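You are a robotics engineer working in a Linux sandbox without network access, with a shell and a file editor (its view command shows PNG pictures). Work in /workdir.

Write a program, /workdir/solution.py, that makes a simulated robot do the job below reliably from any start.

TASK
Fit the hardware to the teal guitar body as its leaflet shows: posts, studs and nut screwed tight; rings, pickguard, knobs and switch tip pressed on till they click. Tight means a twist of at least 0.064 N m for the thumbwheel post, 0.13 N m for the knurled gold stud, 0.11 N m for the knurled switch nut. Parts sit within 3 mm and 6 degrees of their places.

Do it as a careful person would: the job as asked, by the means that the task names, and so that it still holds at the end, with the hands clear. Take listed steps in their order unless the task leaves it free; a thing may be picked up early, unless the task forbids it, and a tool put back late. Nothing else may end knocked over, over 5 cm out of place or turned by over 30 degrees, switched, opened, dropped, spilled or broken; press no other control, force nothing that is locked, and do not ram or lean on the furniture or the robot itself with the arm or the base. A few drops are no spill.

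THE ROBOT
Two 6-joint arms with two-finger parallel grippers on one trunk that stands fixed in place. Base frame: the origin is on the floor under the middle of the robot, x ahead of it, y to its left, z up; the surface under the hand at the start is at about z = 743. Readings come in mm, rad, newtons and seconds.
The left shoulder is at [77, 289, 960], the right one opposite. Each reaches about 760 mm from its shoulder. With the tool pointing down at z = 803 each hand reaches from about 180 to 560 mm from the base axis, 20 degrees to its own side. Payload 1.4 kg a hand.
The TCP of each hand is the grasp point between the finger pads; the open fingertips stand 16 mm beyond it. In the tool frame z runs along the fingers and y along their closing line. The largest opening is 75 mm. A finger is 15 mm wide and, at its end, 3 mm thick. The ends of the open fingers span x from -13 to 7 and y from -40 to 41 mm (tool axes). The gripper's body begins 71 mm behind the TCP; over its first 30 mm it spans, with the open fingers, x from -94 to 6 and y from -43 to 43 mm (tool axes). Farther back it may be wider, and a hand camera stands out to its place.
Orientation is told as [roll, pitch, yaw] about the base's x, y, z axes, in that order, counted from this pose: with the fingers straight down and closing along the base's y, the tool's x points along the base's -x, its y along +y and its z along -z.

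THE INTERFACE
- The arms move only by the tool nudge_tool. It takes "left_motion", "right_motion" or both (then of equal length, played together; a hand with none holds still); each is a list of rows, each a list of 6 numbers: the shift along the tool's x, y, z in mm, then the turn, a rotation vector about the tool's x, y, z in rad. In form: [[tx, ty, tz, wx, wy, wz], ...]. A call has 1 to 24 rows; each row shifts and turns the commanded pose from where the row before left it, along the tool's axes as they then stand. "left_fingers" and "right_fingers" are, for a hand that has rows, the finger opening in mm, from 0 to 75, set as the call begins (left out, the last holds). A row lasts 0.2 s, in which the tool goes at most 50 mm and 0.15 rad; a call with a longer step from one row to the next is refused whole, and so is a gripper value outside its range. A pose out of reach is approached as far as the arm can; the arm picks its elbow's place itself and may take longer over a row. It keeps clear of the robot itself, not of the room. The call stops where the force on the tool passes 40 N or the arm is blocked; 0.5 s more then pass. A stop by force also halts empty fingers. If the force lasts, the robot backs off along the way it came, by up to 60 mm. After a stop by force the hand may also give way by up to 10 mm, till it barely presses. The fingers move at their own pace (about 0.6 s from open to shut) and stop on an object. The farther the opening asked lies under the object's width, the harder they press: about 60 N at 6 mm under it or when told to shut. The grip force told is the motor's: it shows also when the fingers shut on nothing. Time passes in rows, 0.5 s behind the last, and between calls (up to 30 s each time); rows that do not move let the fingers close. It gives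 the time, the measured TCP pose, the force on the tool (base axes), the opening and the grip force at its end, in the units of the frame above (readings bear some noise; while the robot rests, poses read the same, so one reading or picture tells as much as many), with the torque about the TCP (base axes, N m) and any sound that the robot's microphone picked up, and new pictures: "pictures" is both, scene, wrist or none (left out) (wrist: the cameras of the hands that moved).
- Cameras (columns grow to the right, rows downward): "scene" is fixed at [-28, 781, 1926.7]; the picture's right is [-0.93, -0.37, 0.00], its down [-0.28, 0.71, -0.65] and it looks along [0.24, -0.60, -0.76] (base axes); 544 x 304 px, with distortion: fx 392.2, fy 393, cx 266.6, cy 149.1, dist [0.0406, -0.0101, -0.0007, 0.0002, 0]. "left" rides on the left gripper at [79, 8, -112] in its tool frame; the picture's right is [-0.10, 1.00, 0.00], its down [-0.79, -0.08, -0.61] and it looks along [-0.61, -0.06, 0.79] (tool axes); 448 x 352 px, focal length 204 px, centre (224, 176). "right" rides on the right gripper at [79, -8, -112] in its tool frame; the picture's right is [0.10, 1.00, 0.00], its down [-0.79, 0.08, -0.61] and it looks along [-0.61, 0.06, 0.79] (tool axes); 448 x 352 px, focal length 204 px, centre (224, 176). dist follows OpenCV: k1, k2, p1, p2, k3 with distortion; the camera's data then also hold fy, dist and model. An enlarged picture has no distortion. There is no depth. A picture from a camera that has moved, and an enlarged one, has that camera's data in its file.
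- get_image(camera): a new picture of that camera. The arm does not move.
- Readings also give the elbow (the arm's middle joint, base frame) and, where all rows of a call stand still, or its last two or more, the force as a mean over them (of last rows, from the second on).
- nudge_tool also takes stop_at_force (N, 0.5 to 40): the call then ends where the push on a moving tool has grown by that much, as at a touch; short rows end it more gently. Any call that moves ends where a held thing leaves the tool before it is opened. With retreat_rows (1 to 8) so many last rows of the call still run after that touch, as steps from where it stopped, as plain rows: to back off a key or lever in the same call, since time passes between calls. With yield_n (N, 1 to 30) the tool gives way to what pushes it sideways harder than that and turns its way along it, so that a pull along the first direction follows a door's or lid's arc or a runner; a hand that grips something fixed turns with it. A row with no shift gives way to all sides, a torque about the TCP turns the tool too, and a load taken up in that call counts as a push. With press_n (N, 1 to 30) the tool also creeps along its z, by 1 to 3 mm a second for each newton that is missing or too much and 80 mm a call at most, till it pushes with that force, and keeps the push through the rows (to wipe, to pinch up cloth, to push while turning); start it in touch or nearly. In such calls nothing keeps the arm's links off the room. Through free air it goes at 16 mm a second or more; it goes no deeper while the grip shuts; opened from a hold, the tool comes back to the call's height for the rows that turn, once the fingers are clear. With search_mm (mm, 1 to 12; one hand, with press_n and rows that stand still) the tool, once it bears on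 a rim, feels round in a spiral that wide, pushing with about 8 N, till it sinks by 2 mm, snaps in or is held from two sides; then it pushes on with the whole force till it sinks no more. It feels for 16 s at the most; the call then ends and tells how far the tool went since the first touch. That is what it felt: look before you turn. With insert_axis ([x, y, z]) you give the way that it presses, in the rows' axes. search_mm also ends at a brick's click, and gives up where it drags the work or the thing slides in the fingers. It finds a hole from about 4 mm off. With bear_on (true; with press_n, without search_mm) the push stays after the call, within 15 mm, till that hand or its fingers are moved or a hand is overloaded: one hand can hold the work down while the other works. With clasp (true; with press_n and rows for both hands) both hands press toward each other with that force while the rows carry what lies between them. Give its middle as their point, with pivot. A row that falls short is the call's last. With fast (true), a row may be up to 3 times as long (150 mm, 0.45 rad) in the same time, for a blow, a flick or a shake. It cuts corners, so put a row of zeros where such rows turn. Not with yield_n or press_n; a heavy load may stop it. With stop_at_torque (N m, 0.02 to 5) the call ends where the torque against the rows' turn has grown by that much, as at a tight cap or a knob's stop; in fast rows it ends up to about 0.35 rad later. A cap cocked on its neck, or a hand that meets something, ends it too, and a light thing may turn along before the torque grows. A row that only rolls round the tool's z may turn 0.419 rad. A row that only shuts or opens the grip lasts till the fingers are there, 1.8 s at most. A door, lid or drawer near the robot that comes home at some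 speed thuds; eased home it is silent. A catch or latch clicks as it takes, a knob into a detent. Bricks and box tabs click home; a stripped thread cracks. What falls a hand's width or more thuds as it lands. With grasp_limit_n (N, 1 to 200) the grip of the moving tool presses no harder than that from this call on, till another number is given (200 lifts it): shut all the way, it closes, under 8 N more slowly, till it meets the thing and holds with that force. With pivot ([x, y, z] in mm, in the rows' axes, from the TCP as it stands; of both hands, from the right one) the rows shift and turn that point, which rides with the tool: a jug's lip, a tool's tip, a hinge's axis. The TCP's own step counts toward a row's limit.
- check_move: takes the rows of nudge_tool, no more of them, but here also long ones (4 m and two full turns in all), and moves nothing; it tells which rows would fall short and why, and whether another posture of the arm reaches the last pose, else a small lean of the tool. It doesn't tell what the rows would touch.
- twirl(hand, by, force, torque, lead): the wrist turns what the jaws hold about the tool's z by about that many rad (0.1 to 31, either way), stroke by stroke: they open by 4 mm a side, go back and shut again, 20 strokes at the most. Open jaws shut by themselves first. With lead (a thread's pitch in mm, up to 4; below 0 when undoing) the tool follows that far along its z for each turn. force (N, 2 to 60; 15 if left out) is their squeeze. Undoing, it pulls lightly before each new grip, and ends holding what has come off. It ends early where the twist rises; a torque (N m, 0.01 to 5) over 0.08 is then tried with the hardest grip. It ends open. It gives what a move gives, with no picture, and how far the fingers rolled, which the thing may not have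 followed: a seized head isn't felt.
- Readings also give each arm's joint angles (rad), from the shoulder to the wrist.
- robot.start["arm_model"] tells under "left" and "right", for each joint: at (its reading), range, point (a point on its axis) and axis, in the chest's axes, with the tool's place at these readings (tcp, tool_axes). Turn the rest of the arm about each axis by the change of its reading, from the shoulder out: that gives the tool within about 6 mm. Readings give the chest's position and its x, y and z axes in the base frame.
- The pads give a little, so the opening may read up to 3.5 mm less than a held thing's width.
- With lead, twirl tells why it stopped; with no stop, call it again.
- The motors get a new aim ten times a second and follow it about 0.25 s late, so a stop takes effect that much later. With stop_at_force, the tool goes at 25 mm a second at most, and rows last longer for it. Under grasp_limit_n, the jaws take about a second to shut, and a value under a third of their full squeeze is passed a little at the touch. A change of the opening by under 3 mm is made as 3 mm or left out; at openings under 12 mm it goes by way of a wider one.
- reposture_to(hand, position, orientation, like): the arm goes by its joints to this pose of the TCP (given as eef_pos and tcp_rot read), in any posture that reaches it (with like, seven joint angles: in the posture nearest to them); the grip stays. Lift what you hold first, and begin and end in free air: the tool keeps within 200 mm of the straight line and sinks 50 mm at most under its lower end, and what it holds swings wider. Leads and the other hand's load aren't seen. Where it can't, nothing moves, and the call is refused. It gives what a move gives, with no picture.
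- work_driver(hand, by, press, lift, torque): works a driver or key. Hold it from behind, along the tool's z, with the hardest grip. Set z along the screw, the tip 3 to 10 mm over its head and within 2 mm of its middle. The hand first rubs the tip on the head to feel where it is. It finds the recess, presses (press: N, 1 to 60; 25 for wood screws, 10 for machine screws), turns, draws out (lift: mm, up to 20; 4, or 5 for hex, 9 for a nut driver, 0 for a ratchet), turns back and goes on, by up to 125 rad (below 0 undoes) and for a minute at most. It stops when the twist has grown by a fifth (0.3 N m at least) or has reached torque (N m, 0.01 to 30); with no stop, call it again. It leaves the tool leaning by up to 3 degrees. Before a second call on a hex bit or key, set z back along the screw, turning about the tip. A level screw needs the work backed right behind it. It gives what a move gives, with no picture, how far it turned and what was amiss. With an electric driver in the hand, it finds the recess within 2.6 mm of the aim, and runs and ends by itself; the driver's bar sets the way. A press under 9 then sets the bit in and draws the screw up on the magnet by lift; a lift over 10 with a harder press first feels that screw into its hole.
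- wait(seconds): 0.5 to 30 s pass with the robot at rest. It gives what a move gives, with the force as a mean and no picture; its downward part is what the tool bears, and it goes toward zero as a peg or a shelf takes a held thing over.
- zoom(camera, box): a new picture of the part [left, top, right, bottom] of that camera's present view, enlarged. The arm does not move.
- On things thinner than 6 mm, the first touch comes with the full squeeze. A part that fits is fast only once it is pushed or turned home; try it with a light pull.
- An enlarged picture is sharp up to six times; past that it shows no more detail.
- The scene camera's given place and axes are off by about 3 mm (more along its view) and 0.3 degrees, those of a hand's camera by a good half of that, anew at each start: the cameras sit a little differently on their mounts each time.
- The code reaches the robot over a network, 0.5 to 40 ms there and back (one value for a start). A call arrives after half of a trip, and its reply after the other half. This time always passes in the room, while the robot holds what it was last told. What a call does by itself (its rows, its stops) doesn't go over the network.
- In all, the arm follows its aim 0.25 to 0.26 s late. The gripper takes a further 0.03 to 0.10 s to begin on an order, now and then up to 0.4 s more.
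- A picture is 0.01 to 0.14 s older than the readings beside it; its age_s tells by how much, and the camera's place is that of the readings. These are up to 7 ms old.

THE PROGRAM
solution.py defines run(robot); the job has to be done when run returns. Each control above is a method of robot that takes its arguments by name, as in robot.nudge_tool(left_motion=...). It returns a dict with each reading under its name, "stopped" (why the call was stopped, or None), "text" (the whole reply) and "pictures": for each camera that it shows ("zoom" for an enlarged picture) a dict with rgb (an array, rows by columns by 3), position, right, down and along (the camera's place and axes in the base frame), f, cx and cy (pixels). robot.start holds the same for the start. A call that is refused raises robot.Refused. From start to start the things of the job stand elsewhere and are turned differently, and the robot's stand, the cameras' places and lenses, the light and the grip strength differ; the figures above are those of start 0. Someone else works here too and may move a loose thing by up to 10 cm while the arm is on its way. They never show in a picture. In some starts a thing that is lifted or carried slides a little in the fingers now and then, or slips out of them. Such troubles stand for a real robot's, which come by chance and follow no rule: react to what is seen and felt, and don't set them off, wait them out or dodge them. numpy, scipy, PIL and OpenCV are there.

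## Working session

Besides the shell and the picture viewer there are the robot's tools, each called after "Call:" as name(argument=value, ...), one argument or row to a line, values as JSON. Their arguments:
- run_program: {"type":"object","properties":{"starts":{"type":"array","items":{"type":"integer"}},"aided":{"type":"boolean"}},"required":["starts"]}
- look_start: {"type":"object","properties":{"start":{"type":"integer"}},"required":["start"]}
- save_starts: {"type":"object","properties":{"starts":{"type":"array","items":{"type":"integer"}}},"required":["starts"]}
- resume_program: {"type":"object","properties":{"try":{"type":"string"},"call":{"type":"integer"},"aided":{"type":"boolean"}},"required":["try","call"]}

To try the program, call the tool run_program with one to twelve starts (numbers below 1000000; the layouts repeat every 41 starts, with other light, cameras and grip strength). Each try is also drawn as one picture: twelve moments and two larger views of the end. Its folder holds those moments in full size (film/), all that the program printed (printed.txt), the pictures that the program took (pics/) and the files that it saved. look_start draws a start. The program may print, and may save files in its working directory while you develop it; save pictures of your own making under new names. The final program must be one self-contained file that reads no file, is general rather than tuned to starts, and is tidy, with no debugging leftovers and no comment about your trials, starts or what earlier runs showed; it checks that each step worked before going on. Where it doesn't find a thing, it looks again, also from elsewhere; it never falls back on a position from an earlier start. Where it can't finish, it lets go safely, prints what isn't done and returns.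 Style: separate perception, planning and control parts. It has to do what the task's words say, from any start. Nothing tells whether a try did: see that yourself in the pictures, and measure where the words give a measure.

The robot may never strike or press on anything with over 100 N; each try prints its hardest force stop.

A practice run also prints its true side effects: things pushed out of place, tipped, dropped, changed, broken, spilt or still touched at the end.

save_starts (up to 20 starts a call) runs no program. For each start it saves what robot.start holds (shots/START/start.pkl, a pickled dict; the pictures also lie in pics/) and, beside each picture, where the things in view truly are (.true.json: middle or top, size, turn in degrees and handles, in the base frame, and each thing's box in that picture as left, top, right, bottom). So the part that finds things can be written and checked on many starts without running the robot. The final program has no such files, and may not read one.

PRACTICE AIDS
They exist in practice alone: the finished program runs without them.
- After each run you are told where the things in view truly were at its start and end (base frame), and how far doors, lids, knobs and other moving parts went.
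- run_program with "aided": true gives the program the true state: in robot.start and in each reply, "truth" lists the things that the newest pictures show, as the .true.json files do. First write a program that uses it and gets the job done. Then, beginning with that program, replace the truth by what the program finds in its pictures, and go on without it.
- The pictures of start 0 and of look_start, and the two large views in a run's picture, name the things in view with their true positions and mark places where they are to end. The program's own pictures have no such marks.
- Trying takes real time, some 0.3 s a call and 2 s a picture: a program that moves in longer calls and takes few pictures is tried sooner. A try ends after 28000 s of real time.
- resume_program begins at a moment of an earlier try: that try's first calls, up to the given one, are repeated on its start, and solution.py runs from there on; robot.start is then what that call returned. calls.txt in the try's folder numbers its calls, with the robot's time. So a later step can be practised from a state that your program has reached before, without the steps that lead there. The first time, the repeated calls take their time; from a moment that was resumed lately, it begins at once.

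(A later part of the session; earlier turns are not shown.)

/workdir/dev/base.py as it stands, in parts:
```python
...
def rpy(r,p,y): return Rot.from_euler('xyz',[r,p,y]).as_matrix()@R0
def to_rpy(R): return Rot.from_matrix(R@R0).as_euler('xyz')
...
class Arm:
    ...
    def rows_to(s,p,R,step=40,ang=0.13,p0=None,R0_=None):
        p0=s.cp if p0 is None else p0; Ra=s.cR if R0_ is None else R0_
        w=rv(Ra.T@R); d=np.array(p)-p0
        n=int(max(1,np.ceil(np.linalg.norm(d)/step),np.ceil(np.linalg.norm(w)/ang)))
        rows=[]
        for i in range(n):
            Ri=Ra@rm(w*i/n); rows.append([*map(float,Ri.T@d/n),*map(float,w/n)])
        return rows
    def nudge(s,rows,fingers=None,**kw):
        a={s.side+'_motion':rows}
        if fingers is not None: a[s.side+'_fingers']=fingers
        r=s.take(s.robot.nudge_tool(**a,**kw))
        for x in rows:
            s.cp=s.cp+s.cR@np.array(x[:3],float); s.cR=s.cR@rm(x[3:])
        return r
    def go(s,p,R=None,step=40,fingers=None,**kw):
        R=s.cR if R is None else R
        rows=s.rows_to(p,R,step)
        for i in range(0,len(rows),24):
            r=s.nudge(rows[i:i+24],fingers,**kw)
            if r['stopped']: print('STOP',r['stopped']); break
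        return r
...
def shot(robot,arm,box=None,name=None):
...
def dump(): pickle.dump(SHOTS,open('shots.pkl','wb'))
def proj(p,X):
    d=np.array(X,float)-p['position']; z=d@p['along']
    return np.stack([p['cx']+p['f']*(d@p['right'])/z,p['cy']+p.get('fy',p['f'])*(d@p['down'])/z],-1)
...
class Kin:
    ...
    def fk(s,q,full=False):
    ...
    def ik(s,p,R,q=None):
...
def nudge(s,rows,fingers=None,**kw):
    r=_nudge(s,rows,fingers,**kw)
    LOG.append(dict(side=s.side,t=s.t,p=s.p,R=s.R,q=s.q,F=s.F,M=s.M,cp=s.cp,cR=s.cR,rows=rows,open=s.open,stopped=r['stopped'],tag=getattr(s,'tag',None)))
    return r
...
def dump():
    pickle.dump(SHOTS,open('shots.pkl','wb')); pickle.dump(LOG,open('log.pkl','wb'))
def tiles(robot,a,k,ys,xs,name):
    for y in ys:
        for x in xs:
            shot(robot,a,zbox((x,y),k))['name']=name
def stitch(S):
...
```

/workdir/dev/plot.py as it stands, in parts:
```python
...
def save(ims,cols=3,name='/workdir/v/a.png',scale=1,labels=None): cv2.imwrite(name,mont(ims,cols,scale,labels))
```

View /workdir/v/ortho.png

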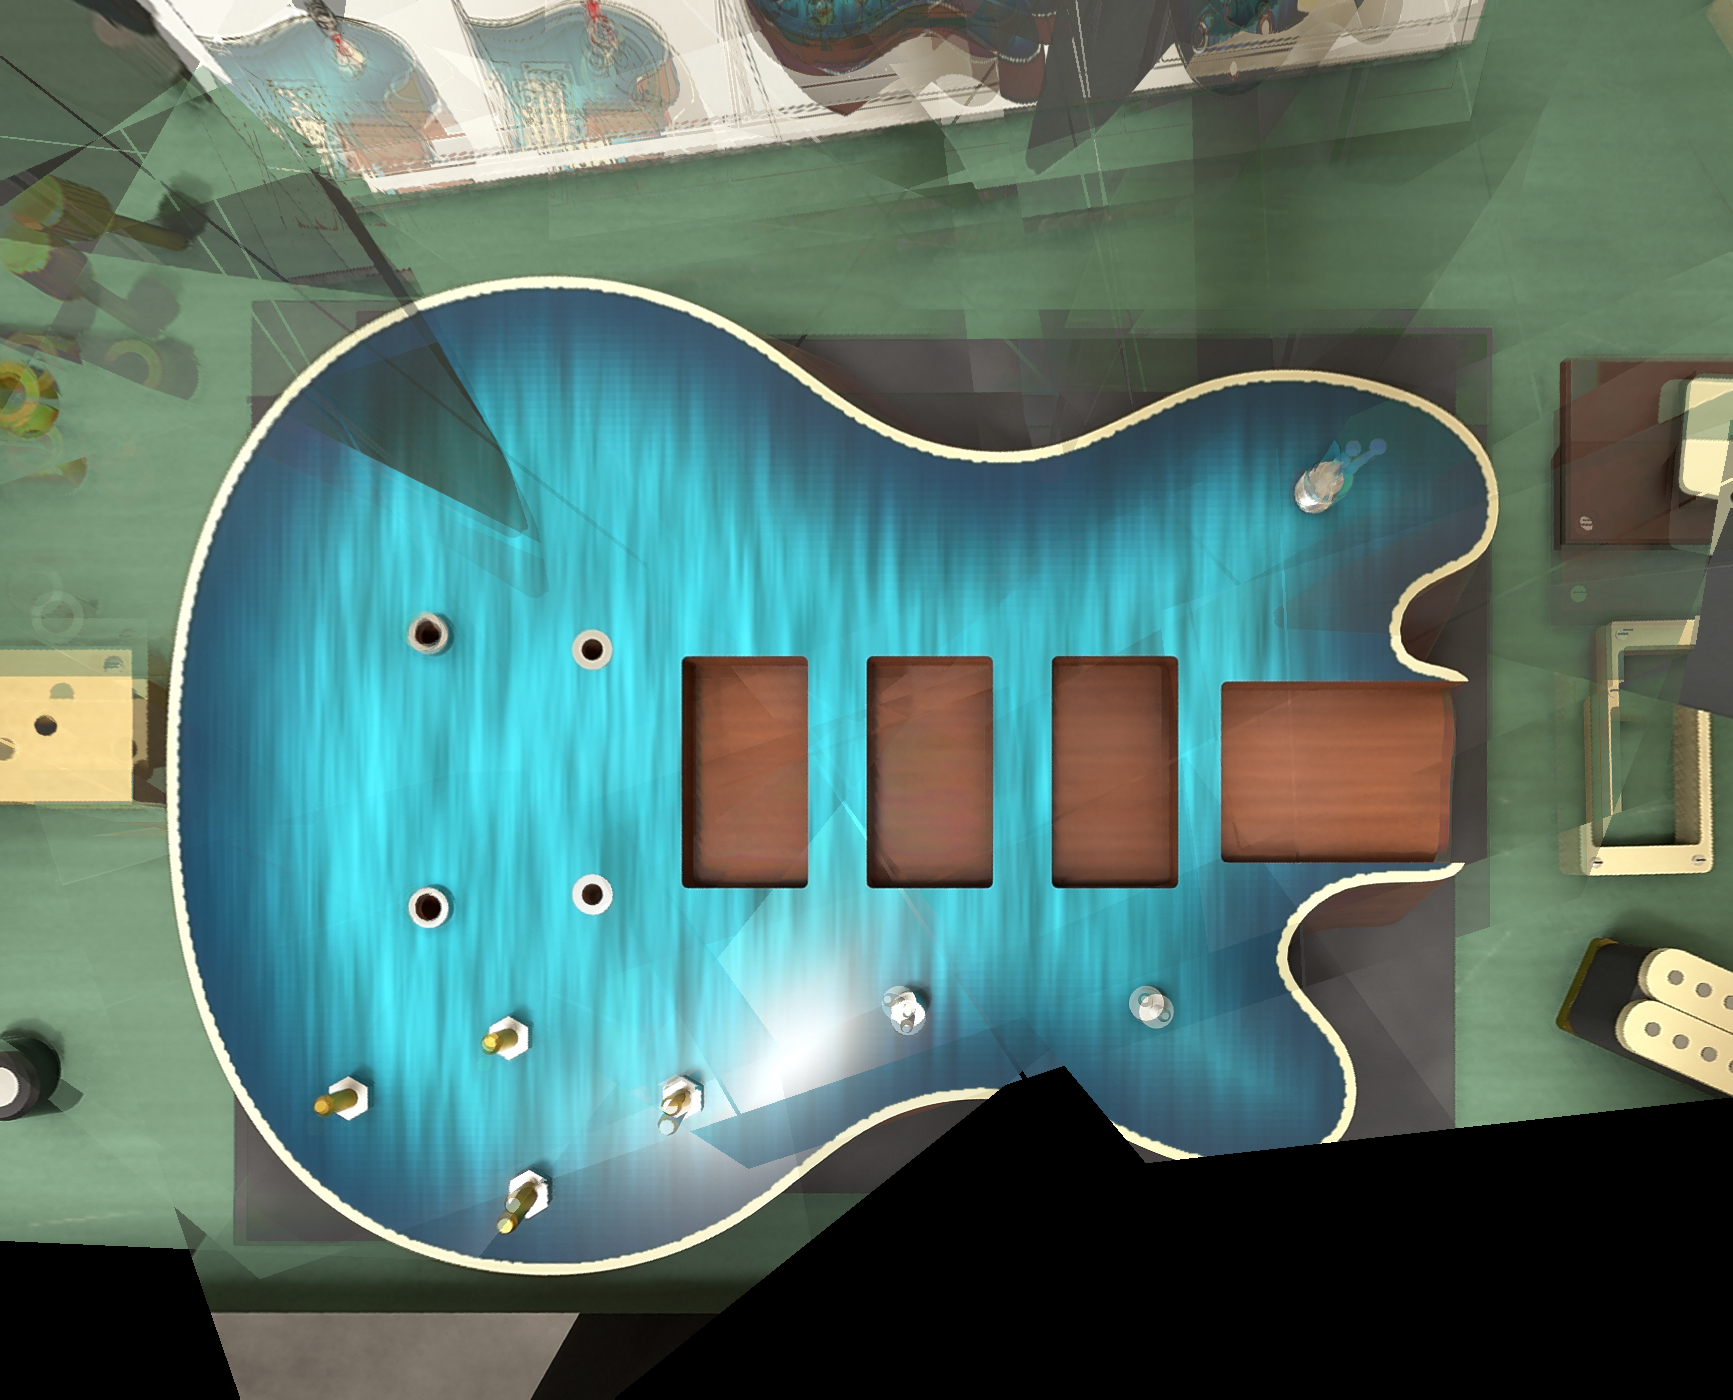

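```bash
cd /workdir; cat > solution.py <<'E'
import sys; sys.path.insert(0,'/workdir/dev')
from base import *
def run(robot):
    out=open('notes.txt','w'); T0=time.time()
    def say(*a): print(*a,file=out,flush=True)
    say('begin',T0)
    a=Arm(robot,'right'); l=Arm(robot,'left')
    a.k=Kin(robot.start,'right'); l.k=Kin(robot.start,'left')
    usual=set(robot.start)|{'truth'}
    def safe(arm,p,R):
        p=np.array(p,float)
        q=arm.k.ik(p,R)
        if q is None or q[2]<.3: say('no ik',p); return False
        if arm.k.fk(q,True)[3][:,1].min()<-490: say('wall',p); return False
        c=robot.check_move(**{arm.side+'_motion':arm.rows_to(p,R,60,.3)})
        if 'short' in c['text'] and 'no row' not in c['text']: say('check',p,to_rpy(R),q,c['text']); return False
        r=arm.go(p,R); say({k:v for k,v in r.items() if k not in usual},c['text'],np.linalg.norm(arm.p-p)); arm.nudge([[0]*6]*2); return True
    parts=dict(cream=(a,[285,-396,751]),silver=(a,[222,-523,751]),black=(a,[209,-427,751]),plate=(a,[331,-552,741]),ring=(a,[336,-484,744]),guard=(a,[483,-435,755]),switch=(a,[451,-244,800]),pin=(a,[299,-195,792]),pot=(a,[271,-54,792]),bush=(a,[328,21,786]),
      bridge=(l,[438,449,746]),tail=(l,[509,235,747]),post=(l,[574,321,755]),stud=(l,[556,190,753]),amber=(l,[493,350,748]),nut=(l,[451,219,745]),tip=(l,[305,376,750]),block=(l,[388,238,755]))
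    for n,(arm,c) in parts.items():
        c=np.array(c,float); d=c[:2]-[60,300 if arm is l else -300]; az=np.arctan2(d[1],d[0]); r=np.linalg.norm(d)
        big=n in ('cream','silver','black','ring','guard','bridge','tail','block')
        views=[(20 if r<430 else 450-r,815,0.0,az),(-40,815,0 if r<470 else -.2,az+(1.3 if r<470 else -.5)),(-70,835,-0.7,az)]
        if n in ('cream','silver','black','plate','ring'): views=[(-430-c[1] if 0 else c[1]+430,830,0,-1.57),(c[1]+370,830,-.3,-1.9),(-150,850,-.5,-1.3)]
        for j,(off,z,pit,yaw) in enumerate(views):
            p=c+np.array([np.cos(yaw),np.sin(yaw),0])*off;p[2]=z if c[2]<770 else z+25
            if not safe(arm,p,rpy(0,pit,yaw)): continue
            f=shot(robot,arm); f['name']='F'+n+str(j)
            uv=proj(f,c)
            if big: tiles(robot,arm,3,[uv[1]-50,uv[1]+50],[uv[0]-65,uv[0]+65],n+str(j))
            else: tiles(robot,arm,6,[uv[1]-26,uv[1]+26],[uv[0]],n+str(j))
    safe(l,[350,300,900],rpy(0,0,0))
    safe(l,[380,60,900],rpy(0,0,0))
    for o in (75,40,20,0):
        l.nudge([[0]*6]*5,fingers=o); say(o,l.open)
        tiles(robot,l,4,[160,230],[170,275],'fin%d'%o)
    safe(a,[380,-100,930],rpy(0,0,0.8))
    safe(a,[380,-80,960],rpy(0,-.6,1.57))
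    for o,yaw in ((0,0),(0,-1.57),(30,-1.57),(75,-1.57),(75,-.6)):
        l.nudge([[0]*6]*5,fingers=o)
        safe(l,[380,60,900],rpy(0,0,yaw))
        f=shot(robot,a); f['name']='Fside%d_%d'%(o,-yaw*10); uv=proj(f,l.p)
        f['other']=(l.p,l.R,l.open)
        tiles(robot,a,3,[uv[1]],[uv[0]],'side%d_%d'%(o,-yaw*10))
    safe(l,[400,300,900],rpy(0,0,0))
    r=l.go([600,300,900]); say(r['text'],[k for k in r if k not in usual])
    r=robot.reposture_to(hand='left',position=[400,300,900],orientation=[0,0,0]); say(r['text'])
    say('end',time.time())
    dump()
E
```

```text
(no output)
```

Call:
run_program(
  starts=[1],
  aided=true,
)

```text
start 1: the program ran to its end; ended at 186 s after 369 calls; force stops 0; side effects: none; picture: runs/008_start1/film.png
truly, at the start (base frame, mm): cream humbucker middle [285.0, -396.0, 751.0], turned -24.0 degrees; silver humbucker middle [222.0, -523.0, 751.0], turned -93.0 degrees; saddle bridge middle [438.0, 449.0, 746.0], turned -37.0 degrees; gold tailpiece middle [509.0, 235.0, 747.0], turned -4.0 degrees; round switch plate middle [331.0, -552.0, 741.0], turned 112.0 degrees; thumbwheel post middle [645.0, 172.0, 755.0], turned 111.0 degrees; thumbwheel post middle [574.0, 321.0, 755.0], turned -165.0 degrees; knurled gold stud middle [556.0, 190.0, 753.0], turned 143.0 degrees; knurled gold stud middle [200.0, 314.0, 753.0], turned -143.0 degrees; pickup ring middle [383.0, -382.0, 744.0], turned -89.0 degrees; pickup ring middle [336.0, -484.0, 744.0], turned -80.0 degrees; pickup ring middle [619.0, -440.0, 744.0], turned -59.0 degrees; cream pickguard middle [483.0, -435.0, 755.0], turned -92.0 degrees; amber volume knob middle [493.0, 350.0, 748.0], turned -143.0 degrees; amber volume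 knob middle [229.0, 249.0, 748.0], turned 37.0 degrees; black tone knob middle [237.0, 366.0, 748.0], turned 84.0 degrees
truly, at the end (base frame, mm): silver humbucker middle [222.0, -523.0, 751.0], turned -93.0 degrees; black humbucker middle [209.0, -427.0, 751.0], turned 23.0 degrees; saddle bridge middle [438.0, 449.0, 746.0], turned -37.0 degrees; gold tailpiece middle [509.0, 235.0, 747.0], turned -4.0 degrees; round switch plate middle [331.0, -552.0, 741.0], turned 112.0 degrees; thumbwheel post middle [645.0, 172.0, 755.0], turned 111.0 degrees; thumbwheel post middle [574.0, 321.0, 755.0], turned -165.0 degrees; knurled gold stud middle [556.0, 190.0, 753.0], turned 143.0 degrees; knurled gold stud middle [200.0, 314.0, 753.0], turned -143.0 degrees; pickup ring middle [383.0, -382.0, 744.0], turned -89.0 degrees; pickup ring middle [336.0, -484.0, 744.0], turned -80.0 degrees; pickup ring middle [619.0, -440.0, 744.0], turned -59.0 degrees; cream pickguard middle [483.0, -435.0, 755.0], turned -92.0 degrees; amber volume knob middle [493.0, 350.0, 748.0], turned -143.0 degrees; amber volume knob middle [229.0, 249.0, 748.0], turned 37.0 degrees; black tone knob middle [237.0, 366.0, 748.0], turned 84.0 degrees
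```

```bash
cd /workdir/dev; grep -v "^{\"[a-z]* joints allow[^}]*\]} [a-z ]* [0-9.]*$" ../runs/008_start1/notes.txt | grep -v "^right_\|^chest" | cut -c1-330 | head -60; sed -n 2,3p ../runs/008_start1/notes.txt; python3 - <<'E'
from base import *; from plot import *
S=pickle.load(open('/workdir/runs/008_start1/shots.pkl','rb'))
G={}
for p in S: G.setdefault(p['name'],[]).append(p)
G={k:stitch(v) for k,v in G.items()}
pickle.dump(G,open('G8.pkl','wb'))
print([k for k in G if k[0]!='F'])
N=[k for k in G if k.startswith('side')]+['fin75','fin20','fin0']
save([cv2.resize(G[n]['rgb'][::-1,::-1,::-1],(448,352),interpolation=cv2.INTER_AREA) for n in N],4,labels=N)
E
```

```text
begin 1798075962.0351481
wall [ 285.03 -430.    830.  ]
wall [ 221.93 -430.    830.  ]
check [ 181.88 -378.47  850.  ] [-0.  -0.5 -1.3] [-0.34 -0.67  2.8   0.71  1.98  0.9 ] right hand would fall short: row 3 (row 3: the arm would meet the robot's body; short by 32.0 mm and 0.227 rad; no clear posture reaches the last pose from here)
wall [ 209. -430.  830.]
check [ 168.88 -282.47  850.  ] [-0.  -0.5 -1.3] [ 0.53 -0.5   2.73  1.06  2.05  1.86] right hand would fall short: row 1, 2, 3 (row 1: the arm would meet the robot's body; short by 10.0 mm and 0.052 rad; no clear posture reaches the last pose from here)
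wall [ 330.9 -430.   830. ]
wall [ 335.96 -430.    830.  ]
check [ 234.91 -223.16  860.  ] [-0.   -0.7   0.41] [ 0.42 -0.82  2.9   0.36  1.57  0.  ] right hand would fall short: row 5 (row 5: the arm would meet the robot's body; short by 5.0 mm and 0.105 rad; no clear posture reaches the last pose from here; it does with the tool turned by [0.192, 0.087, 0.175] rad about the base axes)
check [238.14 355.26 835.  ] [ 0.  -0.7  0.3] [-0.3  -0.78  3.    0.22  1.57 -0.  ] left hand would fall short: row 5 (row 5: the arm would meet the robot's body; short by 11.0 mm and 0.209 rad; no clear posture reaches the last pose from here; it does with the tool turned by [-0.384, 0.279, -0.244] rad about the base axes)
75 75.0
40 40.0
20 20.0
0 0.0
check [ 380. -100.  930.] [0.  0.  0.8] [ 0.58  0.6   1.25  1.3   1.57 -0.22] right hand would fall short: row 3 (row 3: the arm would meet the other arm; short by 15.0 mm and 0.07 rad; no clear posture reaches the last pose from here; it does with the tool turned by [0.175, 0.192, 0.0] rad about the base axes)
{'left_mean force': [0.0, 0.22, 0.44], 'right_mean force': [-1.73, 0.09, -0.72], "left joints allow a turn about the tool's z of": [0.698, -1.396]} every row is in reach 3.5482389998419963
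check [380.  60. 900.] [ 0.    0.   -1.57] [ 0.73  0.64  1.3   1.2   1.57 -0.84] left hand would fall short: row 4, 5, 6 (row 4: the arm would meet the other arm; short by 0.0 mm and 0.192 rad; no clear posture reaches the last pose from here; it does with the tool turned by [-0.192, -0.192, 0.0] rad about the base axes)
check [380.  60. 900.] [ 0.    0.   -1.57] [ 0.73  0.64  1.3   1.2   1.57 -0.84] left hand would fall short: row 4, 5, 6 (row 4: the arm would meet the other arm; short by 0.0 mm and 0.192 rad; no clear posture reaches the last pose from here; it does with the tool turned by [-0.192, -0.192, 0.0] rad about the base axes)
check [380.  60. 900.] [ 0.    0.   -1.57] [ 0.73  0.64  1.3   1.2   1.57 -0.84] left hand would fall short: row 4, 5, 6 (row 4: the arm would meet the other arm; short by 0.0 mm and 0.192 rad; no clear posture reaches the last pose from here; it does with the tool turned by [-0.192, -0.192, 0.0] rad about the base axes)
t: 184.9
left_eef_pos: [534.6, 298.6, 903.9]
left_tcp_rot: [0.002, -0.107, -0.007]
left_contact_force: [-1.0, -0.6, -0.4]
left_moment: [0.05, -0.22, 0.02]
left_opening: 74.9
left_finger_force: 0.2
left_joint angles: [0.003, 1.023, 0.0, 0.59, 1.422, 1.573, -0.003]
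left_elbow: [305.0, 299.1, 1097.9]
left hand out of reach, approached as far as the arm can: row 3 (row 3: joint 4 at its end (1 is at the shoulder); short by 6.0 mm and 0.0 rad)
left joints allow a turn about the tool's z of: [2.094, -2.094]
t: 186.3
left_eef_pos: [397.8, 298.6, 896.6]
left_tcp_rot: [0.003, 0.028, -0.007]
left_contact_force: [4.5, 0.4, -0.8]
left_moment: [-0.01, 0.02, -0.02]
left_opening: 74.9
left_finger_force: 0.0
left_joint angles: [0.005, 0.485, 0.0, 1.557, 1.127, 1.574, 0.0]
left_elbow: [202.7, 299.2, 1194.0]
end 1798076117.8813176
wall [ 285.03 -430.    830.  ]
{"right joints allow a turn about the tool's z of": [0.349, -4.014]} every row is in reach 2.33029552631057
['cream1', 'cream2', 'silver1', 'black1', 'plate1', 'plate2', 'ring1', 'ring2', 'guard0', 'guard1', 'guard2', 'switch0', 'switch1', 'switch2', 'pin0', 'pin1', 'pot0', 'pot1', 'pot2', 'bush0', 'bush1', 'bush2', 'bridge0', 'bridge1', 'bridge2', 'tail0', 'tail1', 'tail2', 'post0', 'post1', 'post2', 'stud0', 'stud1', 'stud2', 'amber0', 'amber1', 'amber2', 'nut0', 'nut1', 'nut2', 'tip0', 'tip1', 'block0', 'block1', 'block2', 'fin75', 'fin40', 'fin20', 'fin0', 'side0_0', 'side0_15', 'side30_15', 'side75_15', 'side75_6']
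```

View /workdir/v/a.png

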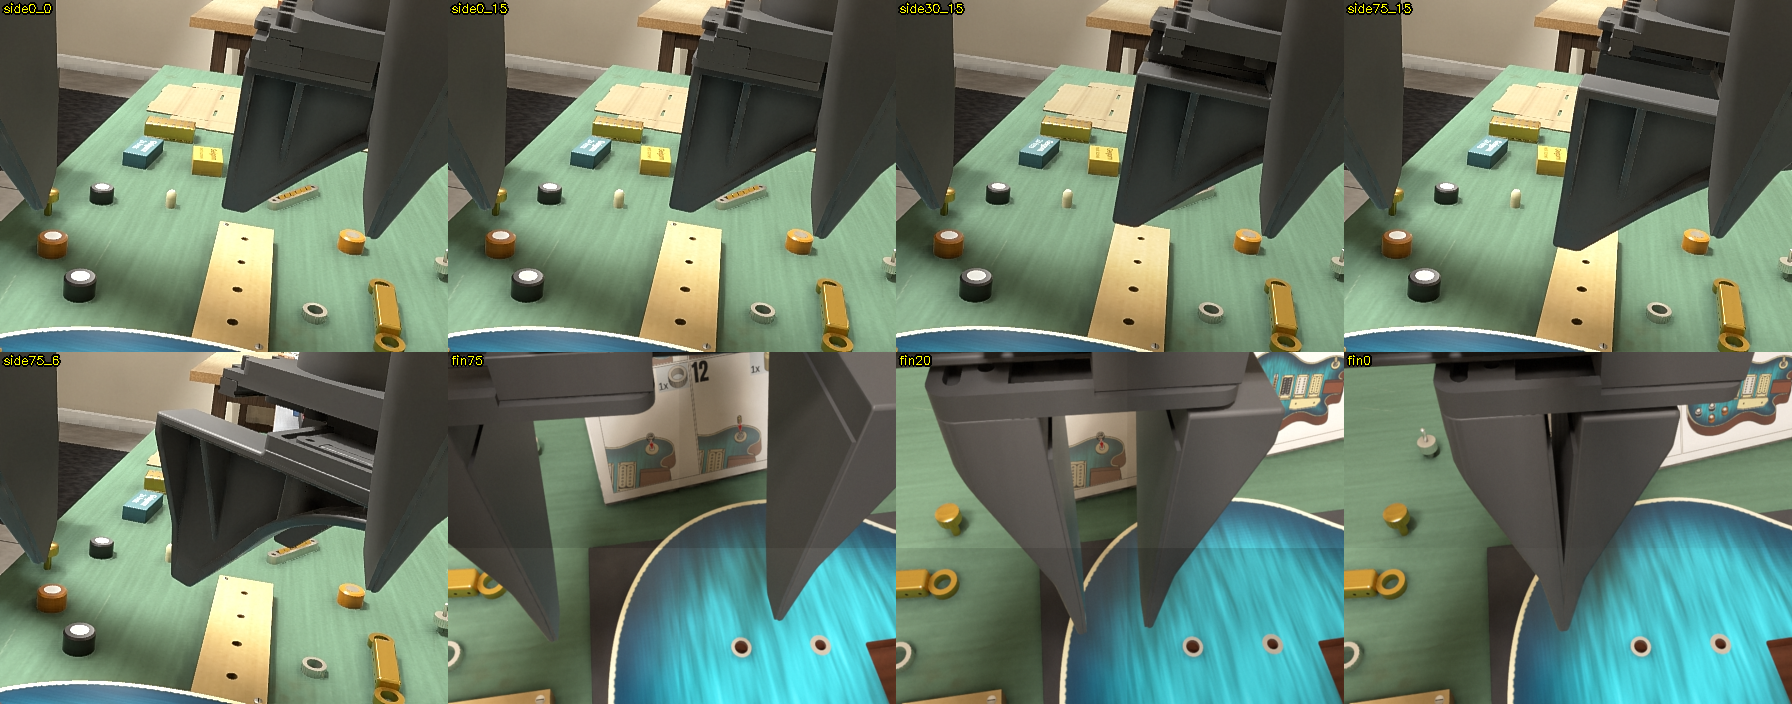

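```bash
cd /workdir/dev; python3 - <<'E'
from base import *; from plot import *
G=pickle.load(open('G8.pkl','rb'))
N='switch0 switch2 pin0 pot2 bush2 post2 stud2 tip0 tip1 nut2'.split()
save([G[n]['rgb'][::-1,::-1,::-1][60:560,30:-30] for n in N],5,labels=N,scale=.9)
N='cream1 silver1 black1 plate1 ring1 ring2 guard0 guard1 guard2 bridge0 bridge2 tail0'.split()
save([G[n]['rgb'][::-1,::-1,::-1][130:520,130:-130] for n in N],3,labels=N,name='/workdir/v/b.png')
E
```

```text
(no output)
```

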